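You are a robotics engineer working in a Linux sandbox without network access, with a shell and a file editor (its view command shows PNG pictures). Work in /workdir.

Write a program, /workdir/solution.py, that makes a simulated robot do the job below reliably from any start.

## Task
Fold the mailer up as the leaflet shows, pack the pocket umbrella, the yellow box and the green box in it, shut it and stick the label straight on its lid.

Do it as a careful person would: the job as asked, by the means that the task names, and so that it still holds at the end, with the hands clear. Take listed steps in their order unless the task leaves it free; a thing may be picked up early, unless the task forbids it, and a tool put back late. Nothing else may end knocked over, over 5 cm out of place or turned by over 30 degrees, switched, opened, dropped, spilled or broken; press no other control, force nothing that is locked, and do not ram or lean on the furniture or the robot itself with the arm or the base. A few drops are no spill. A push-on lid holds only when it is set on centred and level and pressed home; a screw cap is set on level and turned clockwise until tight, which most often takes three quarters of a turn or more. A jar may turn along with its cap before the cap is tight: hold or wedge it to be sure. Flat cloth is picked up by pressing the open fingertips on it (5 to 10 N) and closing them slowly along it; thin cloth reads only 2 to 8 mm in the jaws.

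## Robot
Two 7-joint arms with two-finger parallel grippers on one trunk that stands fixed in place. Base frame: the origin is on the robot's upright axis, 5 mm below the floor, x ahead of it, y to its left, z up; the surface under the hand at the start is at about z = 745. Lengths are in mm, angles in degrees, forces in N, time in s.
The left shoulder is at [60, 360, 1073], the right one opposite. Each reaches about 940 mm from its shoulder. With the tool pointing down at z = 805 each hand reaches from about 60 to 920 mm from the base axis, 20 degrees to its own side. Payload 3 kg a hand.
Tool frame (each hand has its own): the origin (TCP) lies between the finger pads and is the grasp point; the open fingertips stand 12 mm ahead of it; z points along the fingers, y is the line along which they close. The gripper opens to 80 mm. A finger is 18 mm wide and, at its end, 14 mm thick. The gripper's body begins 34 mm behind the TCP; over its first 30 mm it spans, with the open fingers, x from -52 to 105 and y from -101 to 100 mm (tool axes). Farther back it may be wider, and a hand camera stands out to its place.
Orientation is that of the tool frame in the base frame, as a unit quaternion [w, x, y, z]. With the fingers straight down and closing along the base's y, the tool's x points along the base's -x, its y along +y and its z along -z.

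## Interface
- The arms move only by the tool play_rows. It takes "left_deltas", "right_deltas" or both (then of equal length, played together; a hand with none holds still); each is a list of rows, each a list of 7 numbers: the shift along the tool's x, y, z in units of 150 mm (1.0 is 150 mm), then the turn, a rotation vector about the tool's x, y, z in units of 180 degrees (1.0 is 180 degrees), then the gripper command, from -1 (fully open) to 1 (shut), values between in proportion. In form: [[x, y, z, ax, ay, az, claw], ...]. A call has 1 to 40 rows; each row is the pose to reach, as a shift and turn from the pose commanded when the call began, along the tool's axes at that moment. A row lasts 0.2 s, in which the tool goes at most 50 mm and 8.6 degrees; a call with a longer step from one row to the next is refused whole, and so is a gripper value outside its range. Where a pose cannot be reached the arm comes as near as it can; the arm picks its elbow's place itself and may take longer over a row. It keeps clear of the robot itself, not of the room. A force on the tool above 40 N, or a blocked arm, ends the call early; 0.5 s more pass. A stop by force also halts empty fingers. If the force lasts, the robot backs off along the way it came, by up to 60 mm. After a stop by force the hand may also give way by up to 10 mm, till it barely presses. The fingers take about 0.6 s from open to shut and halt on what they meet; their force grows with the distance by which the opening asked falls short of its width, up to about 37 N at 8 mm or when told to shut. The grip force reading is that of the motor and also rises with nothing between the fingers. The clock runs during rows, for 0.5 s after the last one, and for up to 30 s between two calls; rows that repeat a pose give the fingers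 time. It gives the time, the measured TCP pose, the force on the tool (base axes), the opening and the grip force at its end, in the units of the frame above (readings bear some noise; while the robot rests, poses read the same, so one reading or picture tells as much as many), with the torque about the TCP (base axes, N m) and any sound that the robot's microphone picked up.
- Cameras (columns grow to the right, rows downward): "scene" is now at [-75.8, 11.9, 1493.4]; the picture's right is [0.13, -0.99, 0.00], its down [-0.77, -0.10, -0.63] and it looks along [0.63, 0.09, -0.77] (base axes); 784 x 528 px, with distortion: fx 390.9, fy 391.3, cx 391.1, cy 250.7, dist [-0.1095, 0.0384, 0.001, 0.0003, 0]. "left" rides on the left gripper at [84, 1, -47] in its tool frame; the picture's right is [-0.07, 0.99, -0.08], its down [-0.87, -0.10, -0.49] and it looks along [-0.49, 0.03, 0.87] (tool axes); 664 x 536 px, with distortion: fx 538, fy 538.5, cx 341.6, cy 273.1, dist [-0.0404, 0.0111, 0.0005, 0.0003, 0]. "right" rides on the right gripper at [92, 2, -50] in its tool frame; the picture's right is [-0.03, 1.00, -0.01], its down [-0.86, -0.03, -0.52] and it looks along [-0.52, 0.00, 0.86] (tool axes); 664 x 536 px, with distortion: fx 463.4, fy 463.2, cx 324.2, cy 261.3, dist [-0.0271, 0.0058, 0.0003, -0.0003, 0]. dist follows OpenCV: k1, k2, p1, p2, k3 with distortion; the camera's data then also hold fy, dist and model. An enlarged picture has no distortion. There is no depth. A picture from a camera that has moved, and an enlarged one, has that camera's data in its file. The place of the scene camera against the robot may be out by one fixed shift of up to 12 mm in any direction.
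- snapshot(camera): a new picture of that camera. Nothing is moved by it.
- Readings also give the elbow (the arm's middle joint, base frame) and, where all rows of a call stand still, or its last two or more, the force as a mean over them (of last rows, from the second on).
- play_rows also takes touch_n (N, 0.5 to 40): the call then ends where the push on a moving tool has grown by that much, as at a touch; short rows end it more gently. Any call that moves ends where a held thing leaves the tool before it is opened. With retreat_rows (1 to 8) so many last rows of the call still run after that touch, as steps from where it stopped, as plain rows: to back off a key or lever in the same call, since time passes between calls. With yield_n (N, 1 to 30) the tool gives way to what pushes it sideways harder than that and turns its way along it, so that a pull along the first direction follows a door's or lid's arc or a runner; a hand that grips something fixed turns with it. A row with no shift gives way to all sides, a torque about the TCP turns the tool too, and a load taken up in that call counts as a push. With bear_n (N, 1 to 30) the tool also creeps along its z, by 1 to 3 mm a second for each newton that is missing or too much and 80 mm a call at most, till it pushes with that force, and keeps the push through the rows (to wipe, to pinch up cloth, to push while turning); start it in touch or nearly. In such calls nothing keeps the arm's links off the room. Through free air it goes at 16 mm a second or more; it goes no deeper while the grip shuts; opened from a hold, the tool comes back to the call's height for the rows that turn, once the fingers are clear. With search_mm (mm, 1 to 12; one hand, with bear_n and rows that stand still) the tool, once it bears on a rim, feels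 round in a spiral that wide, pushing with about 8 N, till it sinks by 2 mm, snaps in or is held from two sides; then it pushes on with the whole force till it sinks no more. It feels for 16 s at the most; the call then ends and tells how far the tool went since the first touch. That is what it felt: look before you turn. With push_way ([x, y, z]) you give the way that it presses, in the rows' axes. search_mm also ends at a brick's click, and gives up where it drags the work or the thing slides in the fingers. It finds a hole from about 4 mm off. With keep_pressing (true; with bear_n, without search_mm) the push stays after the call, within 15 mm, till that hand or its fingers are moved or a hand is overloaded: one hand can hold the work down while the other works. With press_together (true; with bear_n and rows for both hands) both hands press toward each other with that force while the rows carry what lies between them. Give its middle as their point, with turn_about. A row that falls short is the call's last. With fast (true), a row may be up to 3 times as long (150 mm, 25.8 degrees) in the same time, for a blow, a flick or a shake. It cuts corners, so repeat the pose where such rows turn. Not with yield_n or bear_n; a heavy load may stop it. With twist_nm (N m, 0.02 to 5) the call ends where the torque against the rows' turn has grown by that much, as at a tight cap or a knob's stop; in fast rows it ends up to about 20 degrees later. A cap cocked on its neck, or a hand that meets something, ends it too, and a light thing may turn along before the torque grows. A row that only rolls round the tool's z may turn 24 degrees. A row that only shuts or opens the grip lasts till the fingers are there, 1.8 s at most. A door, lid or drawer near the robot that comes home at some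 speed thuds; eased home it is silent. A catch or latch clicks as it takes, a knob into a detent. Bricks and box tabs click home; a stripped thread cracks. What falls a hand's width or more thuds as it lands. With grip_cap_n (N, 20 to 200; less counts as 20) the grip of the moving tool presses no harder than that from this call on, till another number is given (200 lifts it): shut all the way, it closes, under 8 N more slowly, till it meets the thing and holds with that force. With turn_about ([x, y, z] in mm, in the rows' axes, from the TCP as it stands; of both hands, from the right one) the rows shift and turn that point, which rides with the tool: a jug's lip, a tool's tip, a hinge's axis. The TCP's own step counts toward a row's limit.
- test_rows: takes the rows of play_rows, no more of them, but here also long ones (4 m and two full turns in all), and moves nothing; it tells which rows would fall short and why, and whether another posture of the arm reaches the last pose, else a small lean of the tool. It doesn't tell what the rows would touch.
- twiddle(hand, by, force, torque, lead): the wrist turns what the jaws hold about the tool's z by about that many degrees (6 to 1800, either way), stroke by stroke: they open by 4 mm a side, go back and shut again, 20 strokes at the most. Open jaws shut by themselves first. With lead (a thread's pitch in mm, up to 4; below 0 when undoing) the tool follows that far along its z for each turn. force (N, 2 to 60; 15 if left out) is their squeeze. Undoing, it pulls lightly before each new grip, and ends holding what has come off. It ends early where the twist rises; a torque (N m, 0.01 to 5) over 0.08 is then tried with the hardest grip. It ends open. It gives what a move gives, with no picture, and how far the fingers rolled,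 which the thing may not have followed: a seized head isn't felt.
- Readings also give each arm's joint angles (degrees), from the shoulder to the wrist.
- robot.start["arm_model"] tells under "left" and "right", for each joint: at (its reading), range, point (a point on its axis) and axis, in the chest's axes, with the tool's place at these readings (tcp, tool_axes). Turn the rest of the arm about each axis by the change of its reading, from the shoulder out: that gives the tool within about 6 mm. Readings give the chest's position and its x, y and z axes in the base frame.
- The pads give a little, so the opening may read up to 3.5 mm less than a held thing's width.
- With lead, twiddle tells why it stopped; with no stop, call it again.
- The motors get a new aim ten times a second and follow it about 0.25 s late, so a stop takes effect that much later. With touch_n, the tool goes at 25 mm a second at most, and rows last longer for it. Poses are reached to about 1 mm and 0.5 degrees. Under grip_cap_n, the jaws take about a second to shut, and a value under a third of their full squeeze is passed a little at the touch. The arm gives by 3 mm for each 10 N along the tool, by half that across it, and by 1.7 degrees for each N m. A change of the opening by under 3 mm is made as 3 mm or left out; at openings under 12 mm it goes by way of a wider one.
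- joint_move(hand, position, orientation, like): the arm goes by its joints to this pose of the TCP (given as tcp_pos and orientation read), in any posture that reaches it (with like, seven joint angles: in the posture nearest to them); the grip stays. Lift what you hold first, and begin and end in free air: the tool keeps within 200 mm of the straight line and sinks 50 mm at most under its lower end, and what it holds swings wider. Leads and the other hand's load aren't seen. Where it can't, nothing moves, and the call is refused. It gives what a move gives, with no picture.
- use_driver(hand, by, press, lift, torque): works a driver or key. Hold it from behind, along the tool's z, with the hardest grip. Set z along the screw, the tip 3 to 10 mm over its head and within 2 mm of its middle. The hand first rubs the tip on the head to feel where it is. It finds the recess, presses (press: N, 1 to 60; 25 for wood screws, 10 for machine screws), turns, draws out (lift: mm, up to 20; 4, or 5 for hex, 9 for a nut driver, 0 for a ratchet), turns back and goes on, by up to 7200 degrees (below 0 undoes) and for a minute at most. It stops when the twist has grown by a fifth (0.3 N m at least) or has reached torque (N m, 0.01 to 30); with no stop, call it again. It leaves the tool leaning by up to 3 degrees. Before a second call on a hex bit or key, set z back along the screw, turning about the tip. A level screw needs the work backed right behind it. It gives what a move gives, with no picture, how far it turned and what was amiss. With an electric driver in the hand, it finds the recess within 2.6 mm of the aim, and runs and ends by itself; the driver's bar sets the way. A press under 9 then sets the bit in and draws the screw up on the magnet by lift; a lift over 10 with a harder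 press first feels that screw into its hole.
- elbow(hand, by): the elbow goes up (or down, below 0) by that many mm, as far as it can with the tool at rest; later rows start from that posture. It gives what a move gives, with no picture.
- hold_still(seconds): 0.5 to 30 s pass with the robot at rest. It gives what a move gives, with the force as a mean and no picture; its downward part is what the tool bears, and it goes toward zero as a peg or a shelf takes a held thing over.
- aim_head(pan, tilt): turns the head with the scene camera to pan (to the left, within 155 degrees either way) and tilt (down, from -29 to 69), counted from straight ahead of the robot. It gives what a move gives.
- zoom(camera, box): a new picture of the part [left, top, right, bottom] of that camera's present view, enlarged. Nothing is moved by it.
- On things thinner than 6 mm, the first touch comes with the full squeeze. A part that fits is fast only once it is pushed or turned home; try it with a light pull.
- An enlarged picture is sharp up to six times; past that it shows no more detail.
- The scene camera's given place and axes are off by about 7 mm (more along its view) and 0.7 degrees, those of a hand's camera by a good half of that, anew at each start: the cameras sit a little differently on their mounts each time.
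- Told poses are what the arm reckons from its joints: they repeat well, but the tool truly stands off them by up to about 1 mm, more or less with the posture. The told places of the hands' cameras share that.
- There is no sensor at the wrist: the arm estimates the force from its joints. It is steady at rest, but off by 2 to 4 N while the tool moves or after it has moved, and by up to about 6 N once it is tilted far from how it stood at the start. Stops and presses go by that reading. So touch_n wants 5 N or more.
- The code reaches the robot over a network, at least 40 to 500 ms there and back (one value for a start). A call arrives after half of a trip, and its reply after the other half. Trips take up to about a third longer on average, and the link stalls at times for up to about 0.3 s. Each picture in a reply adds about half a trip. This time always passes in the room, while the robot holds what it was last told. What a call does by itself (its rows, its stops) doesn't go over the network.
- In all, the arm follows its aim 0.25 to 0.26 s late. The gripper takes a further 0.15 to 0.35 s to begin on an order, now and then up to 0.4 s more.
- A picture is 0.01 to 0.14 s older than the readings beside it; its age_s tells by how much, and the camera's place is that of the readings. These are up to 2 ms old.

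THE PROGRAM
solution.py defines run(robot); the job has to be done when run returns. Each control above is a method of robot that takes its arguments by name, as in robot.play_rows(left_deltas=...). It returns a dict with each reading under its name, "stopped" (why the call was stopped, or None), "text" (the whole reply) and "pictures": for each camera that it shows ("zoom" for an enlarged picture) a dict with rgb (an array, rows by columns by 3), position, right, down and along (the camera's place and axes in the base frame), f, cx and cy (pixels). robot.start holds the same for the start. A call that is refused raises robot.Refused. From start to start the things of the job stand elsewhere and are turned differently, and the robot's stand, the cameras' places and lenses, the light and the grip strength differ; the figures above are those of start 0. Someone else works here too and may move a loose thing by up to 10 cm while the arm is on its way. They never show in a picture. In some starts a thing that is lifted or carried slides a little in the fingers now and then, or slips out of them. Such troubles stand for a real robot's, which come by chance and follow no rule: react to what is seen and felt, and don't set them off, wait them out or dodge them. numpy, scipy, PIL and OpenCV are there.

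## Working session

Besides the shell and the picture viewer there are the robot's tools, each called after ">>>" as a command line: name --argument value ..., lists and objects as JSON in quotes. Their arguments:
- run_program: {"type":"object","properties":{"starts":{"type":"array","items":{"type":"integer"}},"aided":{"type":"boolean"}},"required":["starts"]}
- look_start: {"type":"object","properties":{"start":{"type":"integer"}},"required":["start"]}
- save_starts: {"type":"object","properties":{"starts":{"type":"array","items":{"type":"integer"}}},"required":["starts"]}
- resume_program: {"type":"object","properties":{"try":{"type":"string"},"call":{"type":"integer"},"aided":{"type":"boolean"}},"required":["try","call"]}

Start 0 reads:
time_s: 0.0
left_tcp_pos: [474.6, 289.9, 1035.3]
left_orientation: [0.001, 0.0, 1.0, 0.0]
left_wrist_force: [0.0, 0.0, 0.0]
left_wrist_torque: [0.0, 0.0, 0.0]
left_grip_width: 79.9
left_finger_force: 0.1
left_joint angles: [4.1, -19.7, 5.4, 145.1, 2.2, 54.4, 7.9]
left_elbow: [30.0, 354.0, 1398.1]
right_tcp_pos: [541.2, -218.8, 1005.8]
right_orientation: [0.0, -0.001, 1.0, 0.0]
right_wrist_force: [0.0, 0.0, 0.0]
right_wrist_torque: [0.0, 0.0, 0.0]
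right_grip_width: 79.9
right_finger_force: 0.1
right_joint angles: [11.5, -3.3, 4.8, 132.7, 0.3, 50.6, 16.1]
right_elbow: [122.0, -340.0, 1392.9]
chest position: [-0.0, -0.1, 1072.9]
chest axes: [[1.0, 0.0005, 0.0], [-0.0005, 1.0, 0.0], [0.0, 0.0, 1.0]]
head pan, tilt: [7.7, 50.8]
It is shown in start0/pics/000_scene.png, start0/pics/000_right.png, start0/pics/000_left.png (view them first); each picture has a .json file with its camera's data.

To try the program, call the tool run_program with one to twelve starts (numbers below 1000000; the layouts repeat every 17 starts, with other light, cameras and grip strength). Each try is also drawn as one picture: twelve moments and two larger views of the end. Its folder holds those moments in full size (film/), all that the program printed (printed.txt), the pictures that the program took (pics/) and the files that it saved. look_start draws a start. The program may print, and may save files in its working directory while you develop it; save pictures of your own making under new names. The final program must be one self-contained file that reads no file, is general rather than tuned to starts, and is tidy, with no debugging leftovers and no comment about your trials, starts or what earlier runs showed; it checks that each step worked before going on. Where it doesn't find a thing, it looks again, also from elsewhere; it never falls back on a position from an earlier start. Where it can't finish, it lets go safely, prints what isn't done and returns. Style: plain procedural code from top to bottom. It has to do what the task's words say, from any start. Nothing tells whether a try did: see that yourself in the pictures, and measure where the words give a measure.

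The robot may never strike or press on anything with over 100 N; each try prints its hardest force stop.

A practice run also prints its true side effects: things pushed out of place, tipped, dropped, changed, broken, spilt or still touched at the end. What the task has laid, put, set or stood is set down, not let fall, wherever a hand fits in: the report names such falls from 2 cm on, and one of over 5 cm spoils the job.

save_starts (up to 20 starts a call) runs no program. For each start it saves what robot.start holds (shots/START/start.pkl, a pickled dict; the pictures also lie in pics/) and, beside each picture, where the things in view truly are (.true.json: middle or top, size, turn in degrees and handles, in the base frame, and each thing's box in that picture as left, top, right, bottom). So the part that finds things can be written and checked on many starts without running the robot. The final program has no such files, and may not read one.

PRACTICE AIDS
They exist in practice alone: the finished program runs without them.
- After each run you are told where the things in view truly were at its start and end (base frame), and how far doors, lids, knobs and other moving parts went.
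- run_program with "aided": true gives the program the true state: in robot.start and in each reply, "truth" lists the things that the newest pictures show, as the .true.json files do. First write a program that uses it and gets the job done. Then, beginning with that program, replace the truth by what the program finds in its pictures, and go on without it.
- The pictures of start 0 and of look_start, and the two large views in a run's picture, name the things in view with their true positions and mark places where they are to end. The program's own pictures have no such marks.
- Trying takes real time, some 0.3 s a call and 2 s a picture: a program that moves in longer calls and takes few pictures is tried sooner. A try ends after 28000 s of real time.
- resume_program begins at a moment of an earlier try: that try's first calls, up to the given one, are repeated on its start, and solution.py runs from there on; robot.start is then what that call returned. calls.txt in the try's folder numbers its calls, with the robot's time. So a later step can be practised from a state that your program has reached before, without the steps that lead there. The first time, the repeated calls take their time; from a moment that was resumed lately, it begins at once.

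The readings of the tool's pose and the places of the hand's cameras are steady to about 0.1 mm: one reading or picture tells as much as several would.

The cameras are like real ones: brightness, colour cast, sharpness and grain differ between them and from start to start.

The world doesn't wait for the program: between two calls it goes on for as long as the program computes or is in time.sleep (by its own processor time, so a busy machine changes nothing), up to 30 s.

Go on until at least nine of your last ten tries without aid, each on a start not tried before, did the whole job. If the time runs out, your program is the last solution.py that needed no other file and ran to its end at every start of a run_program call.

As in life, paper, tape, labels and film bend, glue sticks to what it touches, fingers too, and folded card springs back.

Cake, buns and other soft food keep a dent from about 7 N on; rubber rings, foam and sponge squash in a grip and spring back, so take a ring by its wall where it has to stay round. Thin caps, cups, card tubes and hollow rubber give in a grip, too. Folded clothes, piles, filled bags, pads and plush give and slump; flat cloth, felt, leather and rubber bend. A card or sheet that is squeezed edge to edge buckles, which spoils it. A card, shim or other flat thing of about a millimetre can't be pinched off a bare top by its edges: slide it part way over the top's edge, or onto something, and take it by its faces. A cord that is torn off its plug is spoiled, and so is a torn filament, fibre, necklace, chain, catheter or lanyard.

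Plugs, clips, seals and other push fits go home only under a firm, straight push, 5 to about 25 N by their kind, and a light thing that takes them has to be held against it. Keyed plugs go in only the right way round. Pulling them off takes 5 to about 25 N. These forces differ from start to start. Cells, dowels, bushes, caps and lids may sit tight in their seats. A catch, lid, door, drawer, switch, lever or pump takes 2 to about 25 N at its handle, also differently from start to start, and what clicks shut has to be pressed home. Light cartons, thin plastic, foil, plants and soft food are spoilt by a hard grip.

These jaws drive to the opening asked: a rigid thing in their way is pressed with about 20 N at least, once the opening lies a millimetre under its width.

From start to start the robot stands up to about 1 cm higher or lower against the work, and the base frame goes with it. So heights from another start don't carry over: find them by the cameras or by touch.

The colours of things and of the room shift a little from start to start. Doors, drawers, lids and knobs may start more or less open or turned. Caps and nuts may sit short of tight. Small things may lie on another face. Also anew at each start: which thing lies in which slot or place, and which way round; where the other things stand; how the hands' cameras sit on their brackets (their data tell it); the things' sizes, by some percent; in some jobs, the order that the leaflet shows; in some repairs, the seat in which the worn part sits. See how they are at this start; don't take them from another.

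```bash
cd /workdir && ls -laR . | head -50 && cat start0/pics/*.json && nproc && python3 -c "import cv2,scipy,numpy;print(cv2.__version__,scipy.__version__,numpy.__version__)"
```

```text
.:
total 16
drwxr-xr-x  4 agent agent 4096 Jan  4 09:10 .
drwxr-xr-x 22 root  root  4096 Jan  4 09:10 ..
drwxr-xr-x  2 agent agent 4096 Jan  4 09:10 pics
drwxr-xr-x  3 agent agent 4096 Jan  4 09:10 start0

./pics:
total 8
drwxr-xr-x 2 agent agent 4096 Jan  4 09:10 .
drwxr-xr-x 4 agent agent 4096 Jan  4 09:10 ..

./start0:
total 12
drwxr-xr-x 3 agent agent 4096 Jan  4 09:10 .
drwxr-xr-x 4 agent agent 4096 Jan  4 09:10 ..
drwxr-xr-x 2 agent agent 4096 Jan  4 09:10 pics

./start0/pics:
total 1352
drwxr-xr-x 2 agent agent   4096 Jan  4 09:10 .
drwxr-xr-x 3 agent agent   4096 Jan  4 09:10 ..
-rw-r--r-- 1 agent agent    274 Jan  1  1970 000_left.json
-rw-r--r-- 1 agent agent 330998 Jan  1  1970 000_left.png
-rw-r--r-- 1 agent agent    277 Jan  1  1970 000_right.json
-rw-r--r-- 1 agent agent 455235 Jan  1  1970 000_right.png
-rw-r--r-- 1 agent agent    272 Jan  1  1970 000_scene.json
-rw-r--r-- 1 agent agent 571450 Jan  1  1970 000_scene.png
{"position": [388.9, 291.5, 1083.0], "right": [0.0699, 0.9947, 0.0749], "down": [0.8656, -0.0978, 0.4912], "along": [0.4959, 0.0305, -0.8678], "f": 538.0, "cx": 341.6, "cy": 273.1, "fy": 538.5, "dist": [-0.0404, 0.0111, 0.0005, 0.0003, 0], "model": "radial", "age_s": 0.128}{"position": [449.7, -217.7, 1055.6], "right": [0.0266, 0.9995, 0.0124], "down": [0.8541, -0.0291, 0.5193], "along": [0.5194, -0.0033, -0.8545], "f": 463.4, "cx": 324.2, "cy": 261.3, "fy": 463.2, "dist": [-0.0271, 0.0058, 0.0003, -0.0003, 0], "model": "radial", "age_s": 0.116}{"position": [-75.8, 11.9, 1493.4], "right": [0.1347, -0.9909, 0.0], "down": [-0.7677, -0.1043, -0.6322], "along":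 [0.6265, 0.0851, -0.7748], "f": 390.9, "cx": 391.1, "cy": 250.7, "fy": 391.3, "dist": [-0.1095, 0.0384, 0.001, 0.0003, 0], "model": "radial", "age_s": 0.105}2
4.12.0 1.16.1 2.3.5
```

View /workdir/start0/pics/000_scene.png

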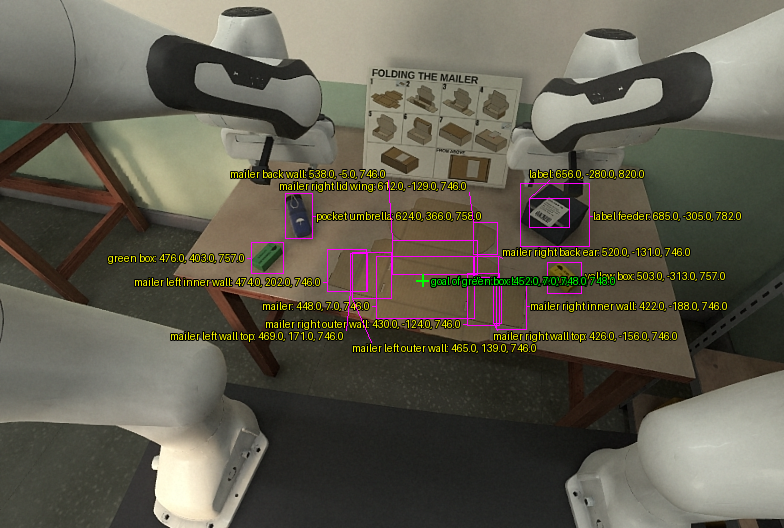

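View /workdir/start0/pics/000_right.png

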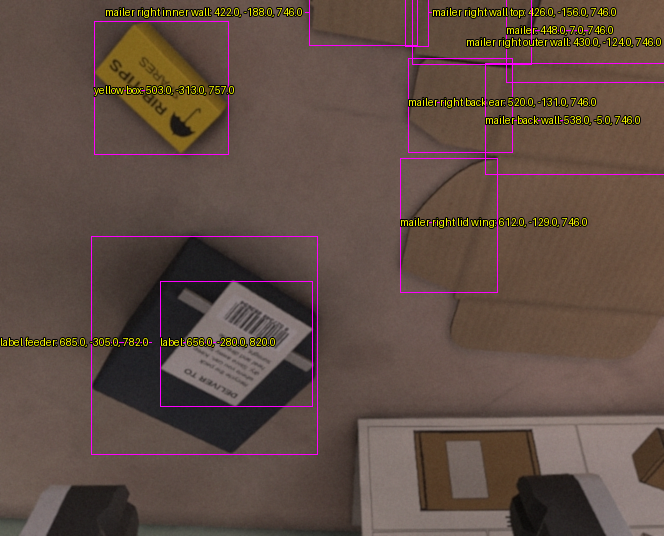

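View /workdir/start0/pics/000_left.png

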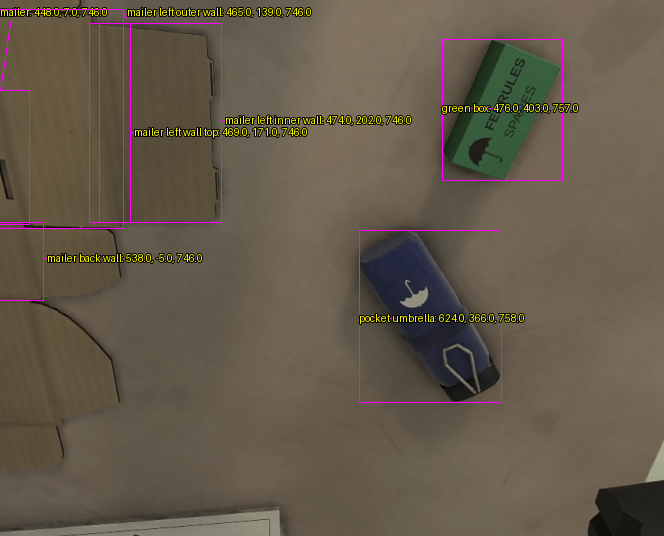

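>>> save_starts --starts '[0,1,2,3,4,5,6,7,8,9,10,11,12,13,14,15,16]'

```text
shots/0: start.pkl, pics/000_scene.true.json, pics/000_right.true.json, pics/000_left.true.json
shots/1: start.pkl, pics/000_scene.true.json, pics/000_right.true.json, pics/000_left.true.json
shots/2: start.pkl, pics/000_scene.true.json, pics/000_right.true.json, pics/000_left.true.json
shots/3: start.pkl, pics/000_scene.true.json, pics/000_right.true.json, pics/000_left.true.json
shots/4: start.pkl, pics/000_scene.true.json, pics/000_right.true.json, pics/000_left.true.json
shots/5: start.pkl, pics/000_scene.true.json, pics/000_right.true.json, pics/000_left.true.json
shots/6: start.pkl, pics/000_scene.true.json, pics/000_right.true.json, pics/000_left.true.json
shots/7: start.pkl, pics/000_scene.true.json, pics/000_right.true.json, pics/000_left.true.json
shots/8: start.pkl, pics/000_scene.true.json, pics/000_right.true.json, pics/000_left.true.json
shots/9: start.pkl, pics/000_scene.true.json, pics/000_right.true.json, pics/000_left.true.json
shots/10: start.pkl, pics/000_scene.true.json, pics/000_right.true.json, pics/000_left.true.json
shots/11: start.pkl, pics/000_scene.true.json, pics/000_right.true.json, pics/000_left.true.json
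shots/12: start.pkl, pics/000_scene.true.json, pics/000_right.true.json, pics/000_left.true.json
shots/13: start.pkl, pics/000_scene.true.json, pics/000_right.true.json, pics/000_left.true.json
shots/14: start.pkl, pics/000_scene.true.json, pics/000_right.true.json, pics/000_left.true.json
shots/15: start.pkl, pics/000_scene.true.json, pics/000_right.true.json, pics/000_left.true.json
shots/16: start.pkl, pics/000_scene.true.json, pics/000_right.true.json, pics/000_left.true.json
```

```bash
cd /workdir && cat > solution.py <<'E'
import numpy as np, pickle
from PIL import Image
def run(robot):
    s=robot.start
    print({k:v for k,v in s.items() if k not in('pictures',)})
    for i,b in enumerate([[355,55,530,195],[362,70,442,120],[436,75,520,125],[360,105,440,150],[436,110,520,155],[360,140,440,185],[430,140,515,190],[320,190,540,345],[510,175,600,255]]):
        r=robot.zoom(camera='scene',box=b)
        print(r.keys(), r['text'])
        Image.fromarray(r['pictures']['zoom']['rgb']).save(f'z{i}.png')
E
```

```text
(no output)
```

>>> run_program --starts '[0]' --aided true

```text
start 0: the program ran to its end; ended at 6 s after 9 calls; force stops 0; side effects: none; picture: runs/002_start0/film.png
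truly, at the start (base frame, mm): mailer middle [448.0, 7.0, 746.0], turned -98.0 degrees; pocket umbrella middle [624.0, 366.0, 758.0], turned 28.0 degrees; mailer inside top [452.0, 7.0, 748.0], turned -98.0 degrees; yellow box middle [503.0, -313.0, 757.0], turned -140.0 degrees; green box middle [476.0, 403.0, 757.0], turned 157.0 degrees; label middle [656.0, -280.0, 820.0], turned -130.0 degrees; mailer right back ear middle [520.0, -131.0, 746.0], turned to 0.0 degrees (shut 90.0, open 0.0); label feeder middle [685.0, -305.0, 782.0], turned -130.0 degrees; mailer right lid wing middle [612.0, -129.0, 746.0], turned to 0.0 degrees (shut 90.0, open 0.0); mailer right inner wall middle [422.0, -188.0, 746.0], turned to 0.0 degrees (shut 90.0, open 0.0); mailer right wall top middle [426.0, -156.0, 746.0], turned to 0.0 degrees (shut 90.0, open 0.0); mailer right outer wall middle [430.0, -124.0, 746.0], turned to 0.0 degrees (shut 90.0, open 0.0); mailer left inner wall middle [474.0, 202.0, 746.0], turned to 0.0 degrees (shut 90.0, open 0.0); mailer left wall top middle [469.0, 171.0, 746.0], turned to 0.0 degrees (shut 90.0, open 0.0); mailer left outer wall middle [465.0, 139.0, 746.0], turned to 0.0 degrees (shut 90.0, open 0.0); mailer back wall middle [538.0, -5.0, 746.0], turned to -0.0 degrees (shut 90.0, open 0.0)
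truly, at the end (base frame, mm): mailer middle [448.0, 7.0, 746.0], turned -98.0 degrees; pocket umbrella middle [624.0, 366.0, 758.0], turned 28.0 degrees; mailer inside top [452.0, 7.0, 748.0], turned -98.0 degrees; yellow box middle [503.0, -313.0, 757.0], turned -140.0 degrees; green box middle [476.0, 403.0, 757.0], turned 157.0 degrees; label middle [656.0, -280.0, 820.0], turned -130.0 degrees; mailer right back ear middle [520.0, -131.0, 746.0], turned to 0.0 degrees (shut 90.0, open 0.0); label feeder middle [685.0, -305.0, 782.0], turned -130.0 degrees; mailer right lid wing middle [612.0, -129.0, 746.0], turned to 0.0 degrees (shut 90.0, open 0.0); mailer right inner wall middle [422.0, -188.0, 746.0], turned to 0.0 degrees (shut 90.0, open 0.0); mailer right wall top middle [426.0, -156.0, 746.0], turned to 0.0 degrees (shut 90.0, open 0.0); mailer right outer wall middle [430.0, -124.0, 746.0], turned to 0.0 degrees (shut 90.0, open 0.0); mailer left inner wall middle [474.0, 202.0, 746.0], turned to 0.0 degrees (shut 90.0, open 0.0); mailer left wall top middle [469.0, 171.0, 746.0], turned to 0.0 degrees (shut 90.0, open 0.0); mailer left outer wall middle [465.0, 139.0, 746.0], turned to 0.0 degrees (shut 90.0, open 0.0); mailer back wall middle [538.0, -5.0, 746.0], turned to -0.0 degrees (shut 90.0, open 0.0)
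truly, parts that move: mailer right back ear turns from 90 (shut) to 0 (open) degrees: 0 at the start, 0 to 0 on the way, 0 at the end; mailer right lid wing turns from 90 (shut) to 0 (open) degrees: 0 at the start, 0 to 0 on the way, 0 at the end; mailer right inner wall turns from 90 (shut) to 0 (open) degrees: 0 at the start, 0 to 0 on the way, 0 at the end; mailer right wall top turns from 90 (shut) to 0 (open) degrees: 0 at the start, 0 to 0 on the way, 0 at the end; mailer right outer wall turns from 90 (shut) to 0 (open) degrees: 0 at the start, 0 to 0 on the way, 0 at the end; mailer left inner wall turns from 90 (shut) to 0 (open) degrees: 0 at the start, 0 to 0 on the way, 0 at the end; mailer left wall top turns from 90 (shut) to 0 (open) degrees: 0 at the start, 0 to 0 on the way, 0 at the end; mailer left outer wall turns from 90 (shut) to 0 (open) degrees: 0 at the start, 0 to 0 on the way, 0 at the end
354.3, 325.2], [387.2, 301.6, 169.3], [387.2, 301.6, 169.3], [474.5, 289.5, 62.4]], 'axis': [[0.0, 0.0, -1.0], [0.0711, 0.9975, 0.0], [0.3354, -0.0239, -0.9418], [0.1597, 0.9867, 0.0318], [-0.8063, 0.1118, 0.5808], [0.1377, 0.9905, 0.0005], [-0.0012, -0.0004, 1.0]], 'slides': [False, False, False, False, False, False, False], 'tcp': [474.6, 289.6, -37.6], 'tool_axes': [[-1.0, -0.0002, -0.0012], [-0.0002, 1.0, 0.0004], [0.0012, 0.0004, -1.0]]}, 'right': {'at': [11.54, -3.26, 4.77, 132.71, 0.35, 50.56, 16.05], 'range': [[-164.0, 164.0], [-99.0, 99.0], [-164.0, 164.0], [6.0, 174.0], [-164.0, 164.0], [-33.0, 179.0], [-209.0, 119.0]], 'point': [[60.0, -360.0, 0.0], [60.0, -360.0, 0.0], [42.4, -363.6, 315.5], [121.4, -340.5, 320.2], [456.5, -243.3, 139.8], [456.5, -243.3, 139.8], [541.1, -219.0, 32.8]], 'axis': [[0.0, 0.0, 1.0], [-0.2001, 0.9798, 0.0], [-0.0558,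 -0.0114, 0.9984], [-0.2807, 0.9598, -0.0047], [0.7418, 0.2139, -0.6356], [-0.277, 0.9609, 0.0], [-0.0003, -0.0001, -1.0]], 'slides': [False, False, False, False, False, False, False], 'tcp': [541.0, -219.0, -67.2], 'tool_axes': [[-1.0, -0.0005, 0.0003], [-0.0005, 1.0, -0.0001], [-0.0003, -0.0001, -1.0]]}}}
dict_keys(['stopped', 'text', '3.57 times; it has an f, cx and cy of its own', 'truth', 'pictures']) 3.57 times; it has an f, cx and cy of its own
dict_keys(['stopped', 'text', '9.56 times; it has an f, cx and cy of its own', 'truth', 'pictures']) 9.56 times; it has an f, cx and cy of its own
dict_keys(['stopped', 'text', '8.94 times; it has an f, cx and cy of its own', 'truth', 'pictures']) 8.94 times; it has an f, cx and cy of its own
dict_keys(['stopped', 'text', '9.64 times; it has an f, cx and cy of its own', 'truth', 'pictures']) 9.64 times; it has an f, cx and cy of its own
dict_keys(['stopped', 'text', '9.01 times; it has an f, cx and cy of its own', 'truth', 'pictures']) 9.01 times; it has an f, cx and cy of its own
dict_keys(['stopped', 'text', '9.70 times; it has an f, cx and cy of its own', 'truth', 'pictures']) 9.70 times; it has an f, cx and cy of its own
dict_keys(['stopped', 'text', '8.98 times; it has an f, cx and cy of its own', 'truth', 'pictures']) 8.98 times; it has an f, cx and cy of its own
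dict_keys(['stopped', 'text', '3.34 times; it has an f, cx and cy of its own', 'truth', 'pictures']) 3.34 times; it has an f, cx and cy of its own
dict_keys(['stopped', 'text', '6.37 times; it has an f, cx and cy of its own', 'truth', 'pictures']) 6.37 times; it has an f, cx and cy of its own
```

```bash
cd /workdir && ls -R runs | head -60; cat runs/002_start0/printed.txt | head -c 14000; echo; cat shots/0/pics/000_scene.true.json
```

```text
runs:
002_start0

runs/002_start0:
calls.txt
film
film.png
pics
printed.txt
solution.py
z0.png
z1.png
z2.png
z3.png
z4.png
z5.png
z6.png
z7.png
z8.png

runs/002_start0/film:
00_0s.png
01_0s.png
02_0s.png
03_5s.png
04_5s.png
05_5s.png
06_5s.png
07_5s.png
08_5s.png
09_6s.png
10_6s.png
11_6s.png

runs/002_start0/pics:
000_left.json
000_left.png
000_right.json
000_right.png
000_scene.json
000_scene.png
001_zoom.json
001_zoom.png
002_zoom.json
002_zoom.png
003_zoom.json
003_zoom.png
004_zoom.json
004_zoom.png
005_zoom.json
005_zoom.png
006_zoom.json
006_zoom.png
007_zoom.json
007_zoom.png
008_zoom.json
008_zoom.png
010_zoom.json
010_zoom.png
{'stopped': None, 'text': 'time_s: 0.0\nleft_tcp_pos: [474.6, 289.9, 1035.3]\nleft_orientation: [0.001, 0.0, 1.0, 0.0]\nleft_wrist_force: [0.0, 0.0, 0.0]\nleft_wrist_torque: [0.0, 0.0, 0.0]\nleft_grip_width: 79.9\nleft_finger_force: 0.1\nleft_joint angles: [4.1, -19.7, 5.4, 145.1, 2.2, 54.4, 7.9]\nleft_elbow: [30.0, 354.0, 1398.1]\nright_tcp_pos: [541.2, -218.8, 1005.8]\nright_orientation: [0.0, -0.001, 1.0, 0.0]\nright_wrist_force: [0.0, 0.0, 0.0]\nright_wrist_torque: [0.0, 0.0, 0.0]\nright_grip_width: 79.9\nright_finger_force: 0.1\nright_joint angles: [11.5, -3.3, 4.8, 132.7, 0.3, 50.6, 16.1]\nright_elbow: [122.0, -340.0, 1392.9]\nchest position: [-0.0, -0.1, 1072.9]\nchest axes: [[1.0, 0.0005,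 0.0], [-0.0005, 1.0, 0.0], [0.0, 0.0, 1.0]]\nhead pan, tilt: [7.7, 50.8]', 'time_s': 0.0, 'left_tcp_pos': [474.6, 289.9, 1035.3], 'left_orientation': [0.001, 0.0, 1.0, 0.0], 'left_wrist_force': [0.0, 0.0, 0.0], 'left_wrist_torque': [0.0, 0.0, 0.0], 'left_grip_width': 79.9, 'left_finger_force': 0.1, 'left_joint angles': [4.1, -19.7, 5.4, 145.1, 2.2, 54.4, 7.9], 'left_elbow': [30.0, 354.0, 1398.1], 'right_tcp_pos': [541.2, -218.8, 1005.8], 'right_orientation': [0.0, -0.001, 1.0, 0.0], 'right_wrist_force': [0.0, 0.0, 0.0], 'right_wrist_torque': [0.0, 0.0, 0.0], 'right_grip_width': 79.9, 'right_finger_force': 0.1, 'right_joint angles': [11.5, -3.3, 4.8, 132.7, 0.3, 50.6, 16.1], 'right_elbow': [122.0, -340.0, 1392.9], 'chest position': [-0.0, -0.1, 1072.9], 'chest axes': [[1.0, 0.0005, 0.0], [-0.0005, 1.0, 0.0], [0.0, 0.0, 1.0]], 'head pan, tilt': [7.7, 50.8], 'truth': [{'name': 'mailer', 'centre': [448.0, 7.0, 746.0], 'size': [206.0, 123.0, 3.0], 'yaw': -98.0, 'tilt': 0, 'foot_top_z': [745.0, 748.0]}, {'name': 'pocket umbrella', 'centre': [624.0, 366.0, 758.0], 'size': [147.0, 49.0, 26.0], 'yaw': 28.0, 'tilt': 0, 'foot_top_z': [745.0, 771.0]}, {'name': 'mailer inside', 'top': [452.0, 7.0, 748.0], 'size': [162.0, 96.0], 'yaw': -98.0}, {'name': 'yellow box', 'centre': [503.0, -313.0, 757.0], 'size': [65.0, 37.0, 23.0], 'yaw': -140.0, 'tilt': 0, 'foot_top_z': [745.0, 768.0]}, {'name': 'green box', 'centre': [476.0, 403.0, 757.0], 'size': [71.0, 37.0, 24.0], 'yaw': 157.0, 'tilt': 0, 'foot_top_z': [745.0, 769.0]}, {'name': 'label', 'centre': [656.0, -280.0, 820.0], 'size': [60.0, 90.0, 0.0], 'yaw': -130.0, 'tilt': 0, 'foot_top_z': [819.0, 821.0]}, {'name': 'mailer right back ear', 'centre': [520.0, -131.0, 746.0], 'handles': [[513.0, -152.0, 746.0]], 'moves': 'turns', 'axis': [-0.99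, 0.13, 0.0], 'pivot': [525.0, -104.0, 746.0], 'now': 0.0, 'shut_open': [90.0, 0.0]}, {'name': 'label feeder', 'centre': [685.0, -305.0, 782.0], 'size': [120.0, 118.0, 75.0], 'yaw': -130.0, 'tilt': 0, 'foot_top_z': [745.0, 820.0]}, {'name': 'mailer right lid wing', 'centre': [612.0, -129.0, 746.0], 'handles': [[623.0, -150.0, 746.0]], 'moves': 'turns', 'axis': [-0.99, 0.13, 0.0], 'pivot': [612.0, -107.0, 746.0], 'now': 0.0, 'shut_open': [90.0, 0.0]}, {'name': 'mailer right inner wall', 'centre': [422.0, -188.0, 746.0], 'handles': [[419.0, -208.0, 746.0]], 'moves': 'turns', 'axis': [-0.99, 0.13, 0.0], 'pivot': [426.0, -159.0, 746.0], 'now': 0.0, 'shut_open': [90.0, 0.0]}, {'name': 'mailer right wall top', 'centre': [426.0, -156.0, 746.0], 'moves': 'turns', 'axis': [-0.99, 0.13, 0.0], 'pivot': [427.0, -153.0, 746.0], 'now': 0.0, 'shut_open': [90.0, 0.0]}, {'name': 'mailer right outer wall', 'centre': [430.0, -124.0, 746.0], 'moves': 'turns', 'axis': [-0.99, 0.13, 0.0], 'pivot': [434.0, -95.0, 746.0], 'now': 0.0, 'shut_open': [90.0, 0.0]}, {'name': 'mailer left inner wall', 'centre': [474.0, 202.0, 746.0], 'handles': [[476.0, 223.0, 746.0]], 'moves': 'turns', 'axis': [0.99, -0.13, 0.0], 'pivot': [470.0, 174.0, 746.0], 'now': 0.0, 'shut_open': [90.0, 0.0]}, {'name': 'mailer left wall top', 'centre': [469.0, 171.0, 746.0], 'moves': 'turns', 'axis': [0.99, -0.13, 0.0], 'pivot': [469.0, 167.0, 746.0], 'now': 0.0, 'shut_open': [90.0, 0.0]}, {'name': 'mailer left outer wall', 'centre': [465.0, 139.0, 746.0], 'moves': 'turns', 'axis': [0.99, -0.13, 0.0], 'pivot': [461.0, 110.0, 746.0], 'now': 0.0, 'shut_open': [90.0, 0.0]}, {'name': 'mailer back wall', 'centre': [538.0, -5.0, 746.0], 'moves': 'turns', 'axis': [-0.13, -0.99, 0.0], 'pivot': [509.0, -1.0, 746.0], 'now': -0.0, 'shut_open':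 [90.0, 0.0]}], 'arm_model': {'left': {'at': [4.08, -19.65, 5.43, 145.1, 2.2, 54.43, 7.93], 'range': [[-164.0, 164.0], [-99.0, 99.0], [-164.0, 164.0], [6.0, 174.0], [-164.0, 164.0], [-33.0, 179.0], [-209.0, 119.0]], 'point': [[60.0, 360.0, 0.0], [60.0, 360.0, 0.0], [-46.0, 367.6, 297.6], [30.6, 354.3, 325.2], [387.2, 301.6, 169.3], [387.2, 301.6, 169.3], [474.5, 289.5, 62.4]], 'axis': [[0.0, 0.0, -1.0], [0.0711, 0.9975, 0.0], [0.3354, -0.0239, -0.9418], [0.1597, 0.9867, 0.0318], [-0.8063, 0.1118, 0.5808], [0.1377, 0.9905, 0.0005], [-0.0012, -0.0004, 1.0]], 'slides': [False, False, False, False, False, False, False], 'tcp': [474.6, 289.6, -37.6], 'tool_axes': [[-1.0, -0.0002, -0.0012], [-0.0002, 1.0, 0.0004], [0.0012, 0.0004, -1.0]]}, 'right': {'at': [11.54, -3.26, 4.77, 132.71, 0.35, 50.56, 16.05], 'range': [[-164.0, 164.0], [-99.0, 99.0], [-164.0, 164.0], [6.0, 174.0], [-164.0, 164.0], [-33.0, 179.0], [-209.0, 119.0]], 'point': [[60.0, -360.0, 0.0], [60.0, -360.0, 0.0], [42.4, -363.6, 315.5], [121.4, -340.5, 320.2], [456.5, -243.3, 139.8], [456.5, -243.3, 139.8], [541.1, -219.0, 32.8]], 'axis': [[0.0, 0.0, 1.0], [-0.2001, 0.9798, 0.0], [-0.0558, -0.0114, 0.9984], [-0.2807, 0.9598, -0.0047], [0.7418, 0.2139, -0.6356], [-0.277, 0.9609, 0.0], [-0.0003, -0.0001, -1.0]], 'slides': [False, False, False, False, False, False, False], 'tcp': [541.0, -219.0, -67.2], 'tool_axes': [[-1.0, -0.0005, 0.0003], [-0.0005, 1.0, -0.0001], [-0.0003, -0.0001, -1.0]]}}}
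dict_keys(['stopped', 'text', '3.57 times; it has an f, cx and cy of its own', 'truth', 'pictures']) 3.57 times; it has an f, cx and cy of its own
dict_keys(['stopped', 'text', '9.56 times; it has an f, cx and cy of its own', 'truth', 'pictures']) 9.56 times; it has an f, cx and cy of its own
dict_keys(['stopped', 'text', '8.94 times; it has an f, cx and cy of its own', 'truth', 'pictures']) 8.94 times; it has an f, cx and cy of its own
dict_keys(['stopped', 'text', '9.64 times; it has an f, cx and cy of its own', 'truth', 'pictures']) 9.64 times; it has an f, cx and cy of its own
dict_keys(['stopped', 'text', '9.01 times; it has an f, cx and cy of its own', 'truth', 'pictures']) 9.01 times; it has an f, cx and cy of its own
dict_keys(['stopped', 'text', '9.70 times; it has an f, cx and cy of its own', 'truth', 'pictures']) 9.70 times; it has an f, cx and cy of its own
dict_keys(['stopped', 'text', '8.98 times; it has an f, cx and cy of its own', 'truth', 'pictures']) 8.98 times; it has an f, cx and cy of its own
dict_keys(['stopped', 'text', '3.34 times; it has an f, cx and cy of its own', 'truth', 'pictures']) 3.34 times; it has an f, cx and cy of its own
dict_keys(['stopped', 'text', '6.37 times; it has an f, cx and cy of its own', 'truth', 'pictures']) 6.37 times; it has an f, cx and cy of its own

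{"time_s": 0.0, "things": [{"name": "mailer", "centre": [448.0, 7.0, 746.0], "size": [206.0, 123.0, 3.0], "yaw": -98.0, "tilt": 0, "foot_top_z": [745.0, 748.0], "box": [376, 256, 474, 318]}, {"name": "pocket umbrella", "centre": [624.0, 366.0, 758.0], "size": [147.0, 49.0, 26.0], "yaw": 28.0, "tilt": 0, "foot_top_z": [745.0, 771.0], "box": [285, 193, 312, 238]}, {"name": "mailer inside", "top": [452.0, 7.0, 748.0], "size": [162.0, 96.0], "yaw": -98.0}, {"name": "yellow box", "centre": [503.0, -313.0, 757.0], "size": [65.0, 37.0, 23.0], "yaw": -140.0, "tilt": 0, "foot_top_z": [745.0, 768.0], "box": [547, 262, 581, 293]}, {"name": "green box", "centre": [476.0, 403.0, 757.0], "size": [71.0, 37.0, 24.0], "yaw": 157.0, "tilt": 0, "foot_top_z": [745.0, 769.0], "box": [251, 242, 283, 273]}, {"name": "label", "centre": [656.0, -280.0, 820.0], "size": [60.0, 90.0, 0.0], "yaw": -130.0, "tilt": 0, "foot_top_z": [819.0, 821.0], "box": [529, 198, 569, 227]}, {"name": "mailer right back ear", "centre": [520.0, -131.0, 746.0], "handles": [[513.0, -152.0, 746.0]], "moves": "turns", "axis": [-0.99, 0.13, 0.0], "pivot": [525.0, -104.0, 746.0], "now": 0.0, "shut_open": [90.0, 0.0], "box": [473, 256, 498, 277]}, {"name": "label feeder", "centre": [685.0, -305.0, 782.0], "size": [120.0, 118.0, 75.0], "yaw": -130.0, "tilt": 0, "foot_top_z": [745.0, 820.0], "box": [520, 183, 589, 246]}, {"name": "mailer right lid wing", "centre": [612.0, -129.0, 746.0], "handles": [[623.0, -150.0, 746.0]], "moves": "turns", "axis": [-0.99, 0.13, 0.0], "pivot": [612.0, -107.0, 746.0], "now": 0.0, "shut_open": [90.0, 0.0], "box": [473, 222, 497, 254]}, {"name": "mailer right inner wall", "centre": [422.0, -188.0, 746.0], "handles": [[419.0, -208.0, 746.0]], "moves": "turns", "axis": [-0.99, 0.13, 0.0], "pivot":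 [426.0, -159.0, 746.0], "now": 0.0, "shut_open": [90.0, 0.0], "box": [496, 281, 526, 329]}, {"name": "mailer right wall top", "centre": [426.0, -156.0, 746.0], "moves": "turns", "axis": [-0.99, 0.13, 0.0], "pivot": [427.0, -153.0, 746.0], "now": 0.0, "shut_open": [90.0, 0.0], "box": [493, 280, 501, 323]}, {"name": "mailer right outer wall", "centre": [430.0, -124.0, 746.0], "moves": "turns", "axis": [-0.99, 0.13, 0.0], "pivot": [434.0, -95.0, 746.0], "now": 0.0, "shut_open": [90.0, 0.0], "box": [467, 273, 499, 325]}, {"name": "mailer left inner wall", "centre": [474.0, 202.0, 746.0], "handles": [[476.0, 223.0, 746.0]], "moves": "turns", "axis": [0.99, -0.13, 0.0], "pivot": [470.0, 174.0, 746.0], "now": 0.0, "shut_open": [90.0, 0.0], "box": [327, 249, 366, 291]}, {"name": "mailer left wall top", "centre": [469.0, 171.0, 746.0], "moves": "turns", "axis": [0.99, -0.13, 0.0], "pivot": [469.0, 167.0, 746.0], "now": 0.0, "shut_open": [90.0, 0.0], "box": [350, 253, 367, 291]}, {"name": "mailer left outer wall", "centre": [465.0, 139.0, 746.0], "moves": "turns", "axis": [0.99, -0.13, 0.0], "pivot": [461.0, 110.0, 746.0], "now": 0.0, "shut_open": [90.0, 0.0], "box": [352, 252, 391, 298]}, {"name": "mailer back wall", "centre": [538.0, -5.0, 746.0], "moves": "turns", "axis": [-0.13, -0.99, 0.0], "pivot": [509.0, -1.0, 746.0], "now": -0.0, "shut_open": [90.0, 0.0], "box": [392, 240, 477, 274]}]}
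```

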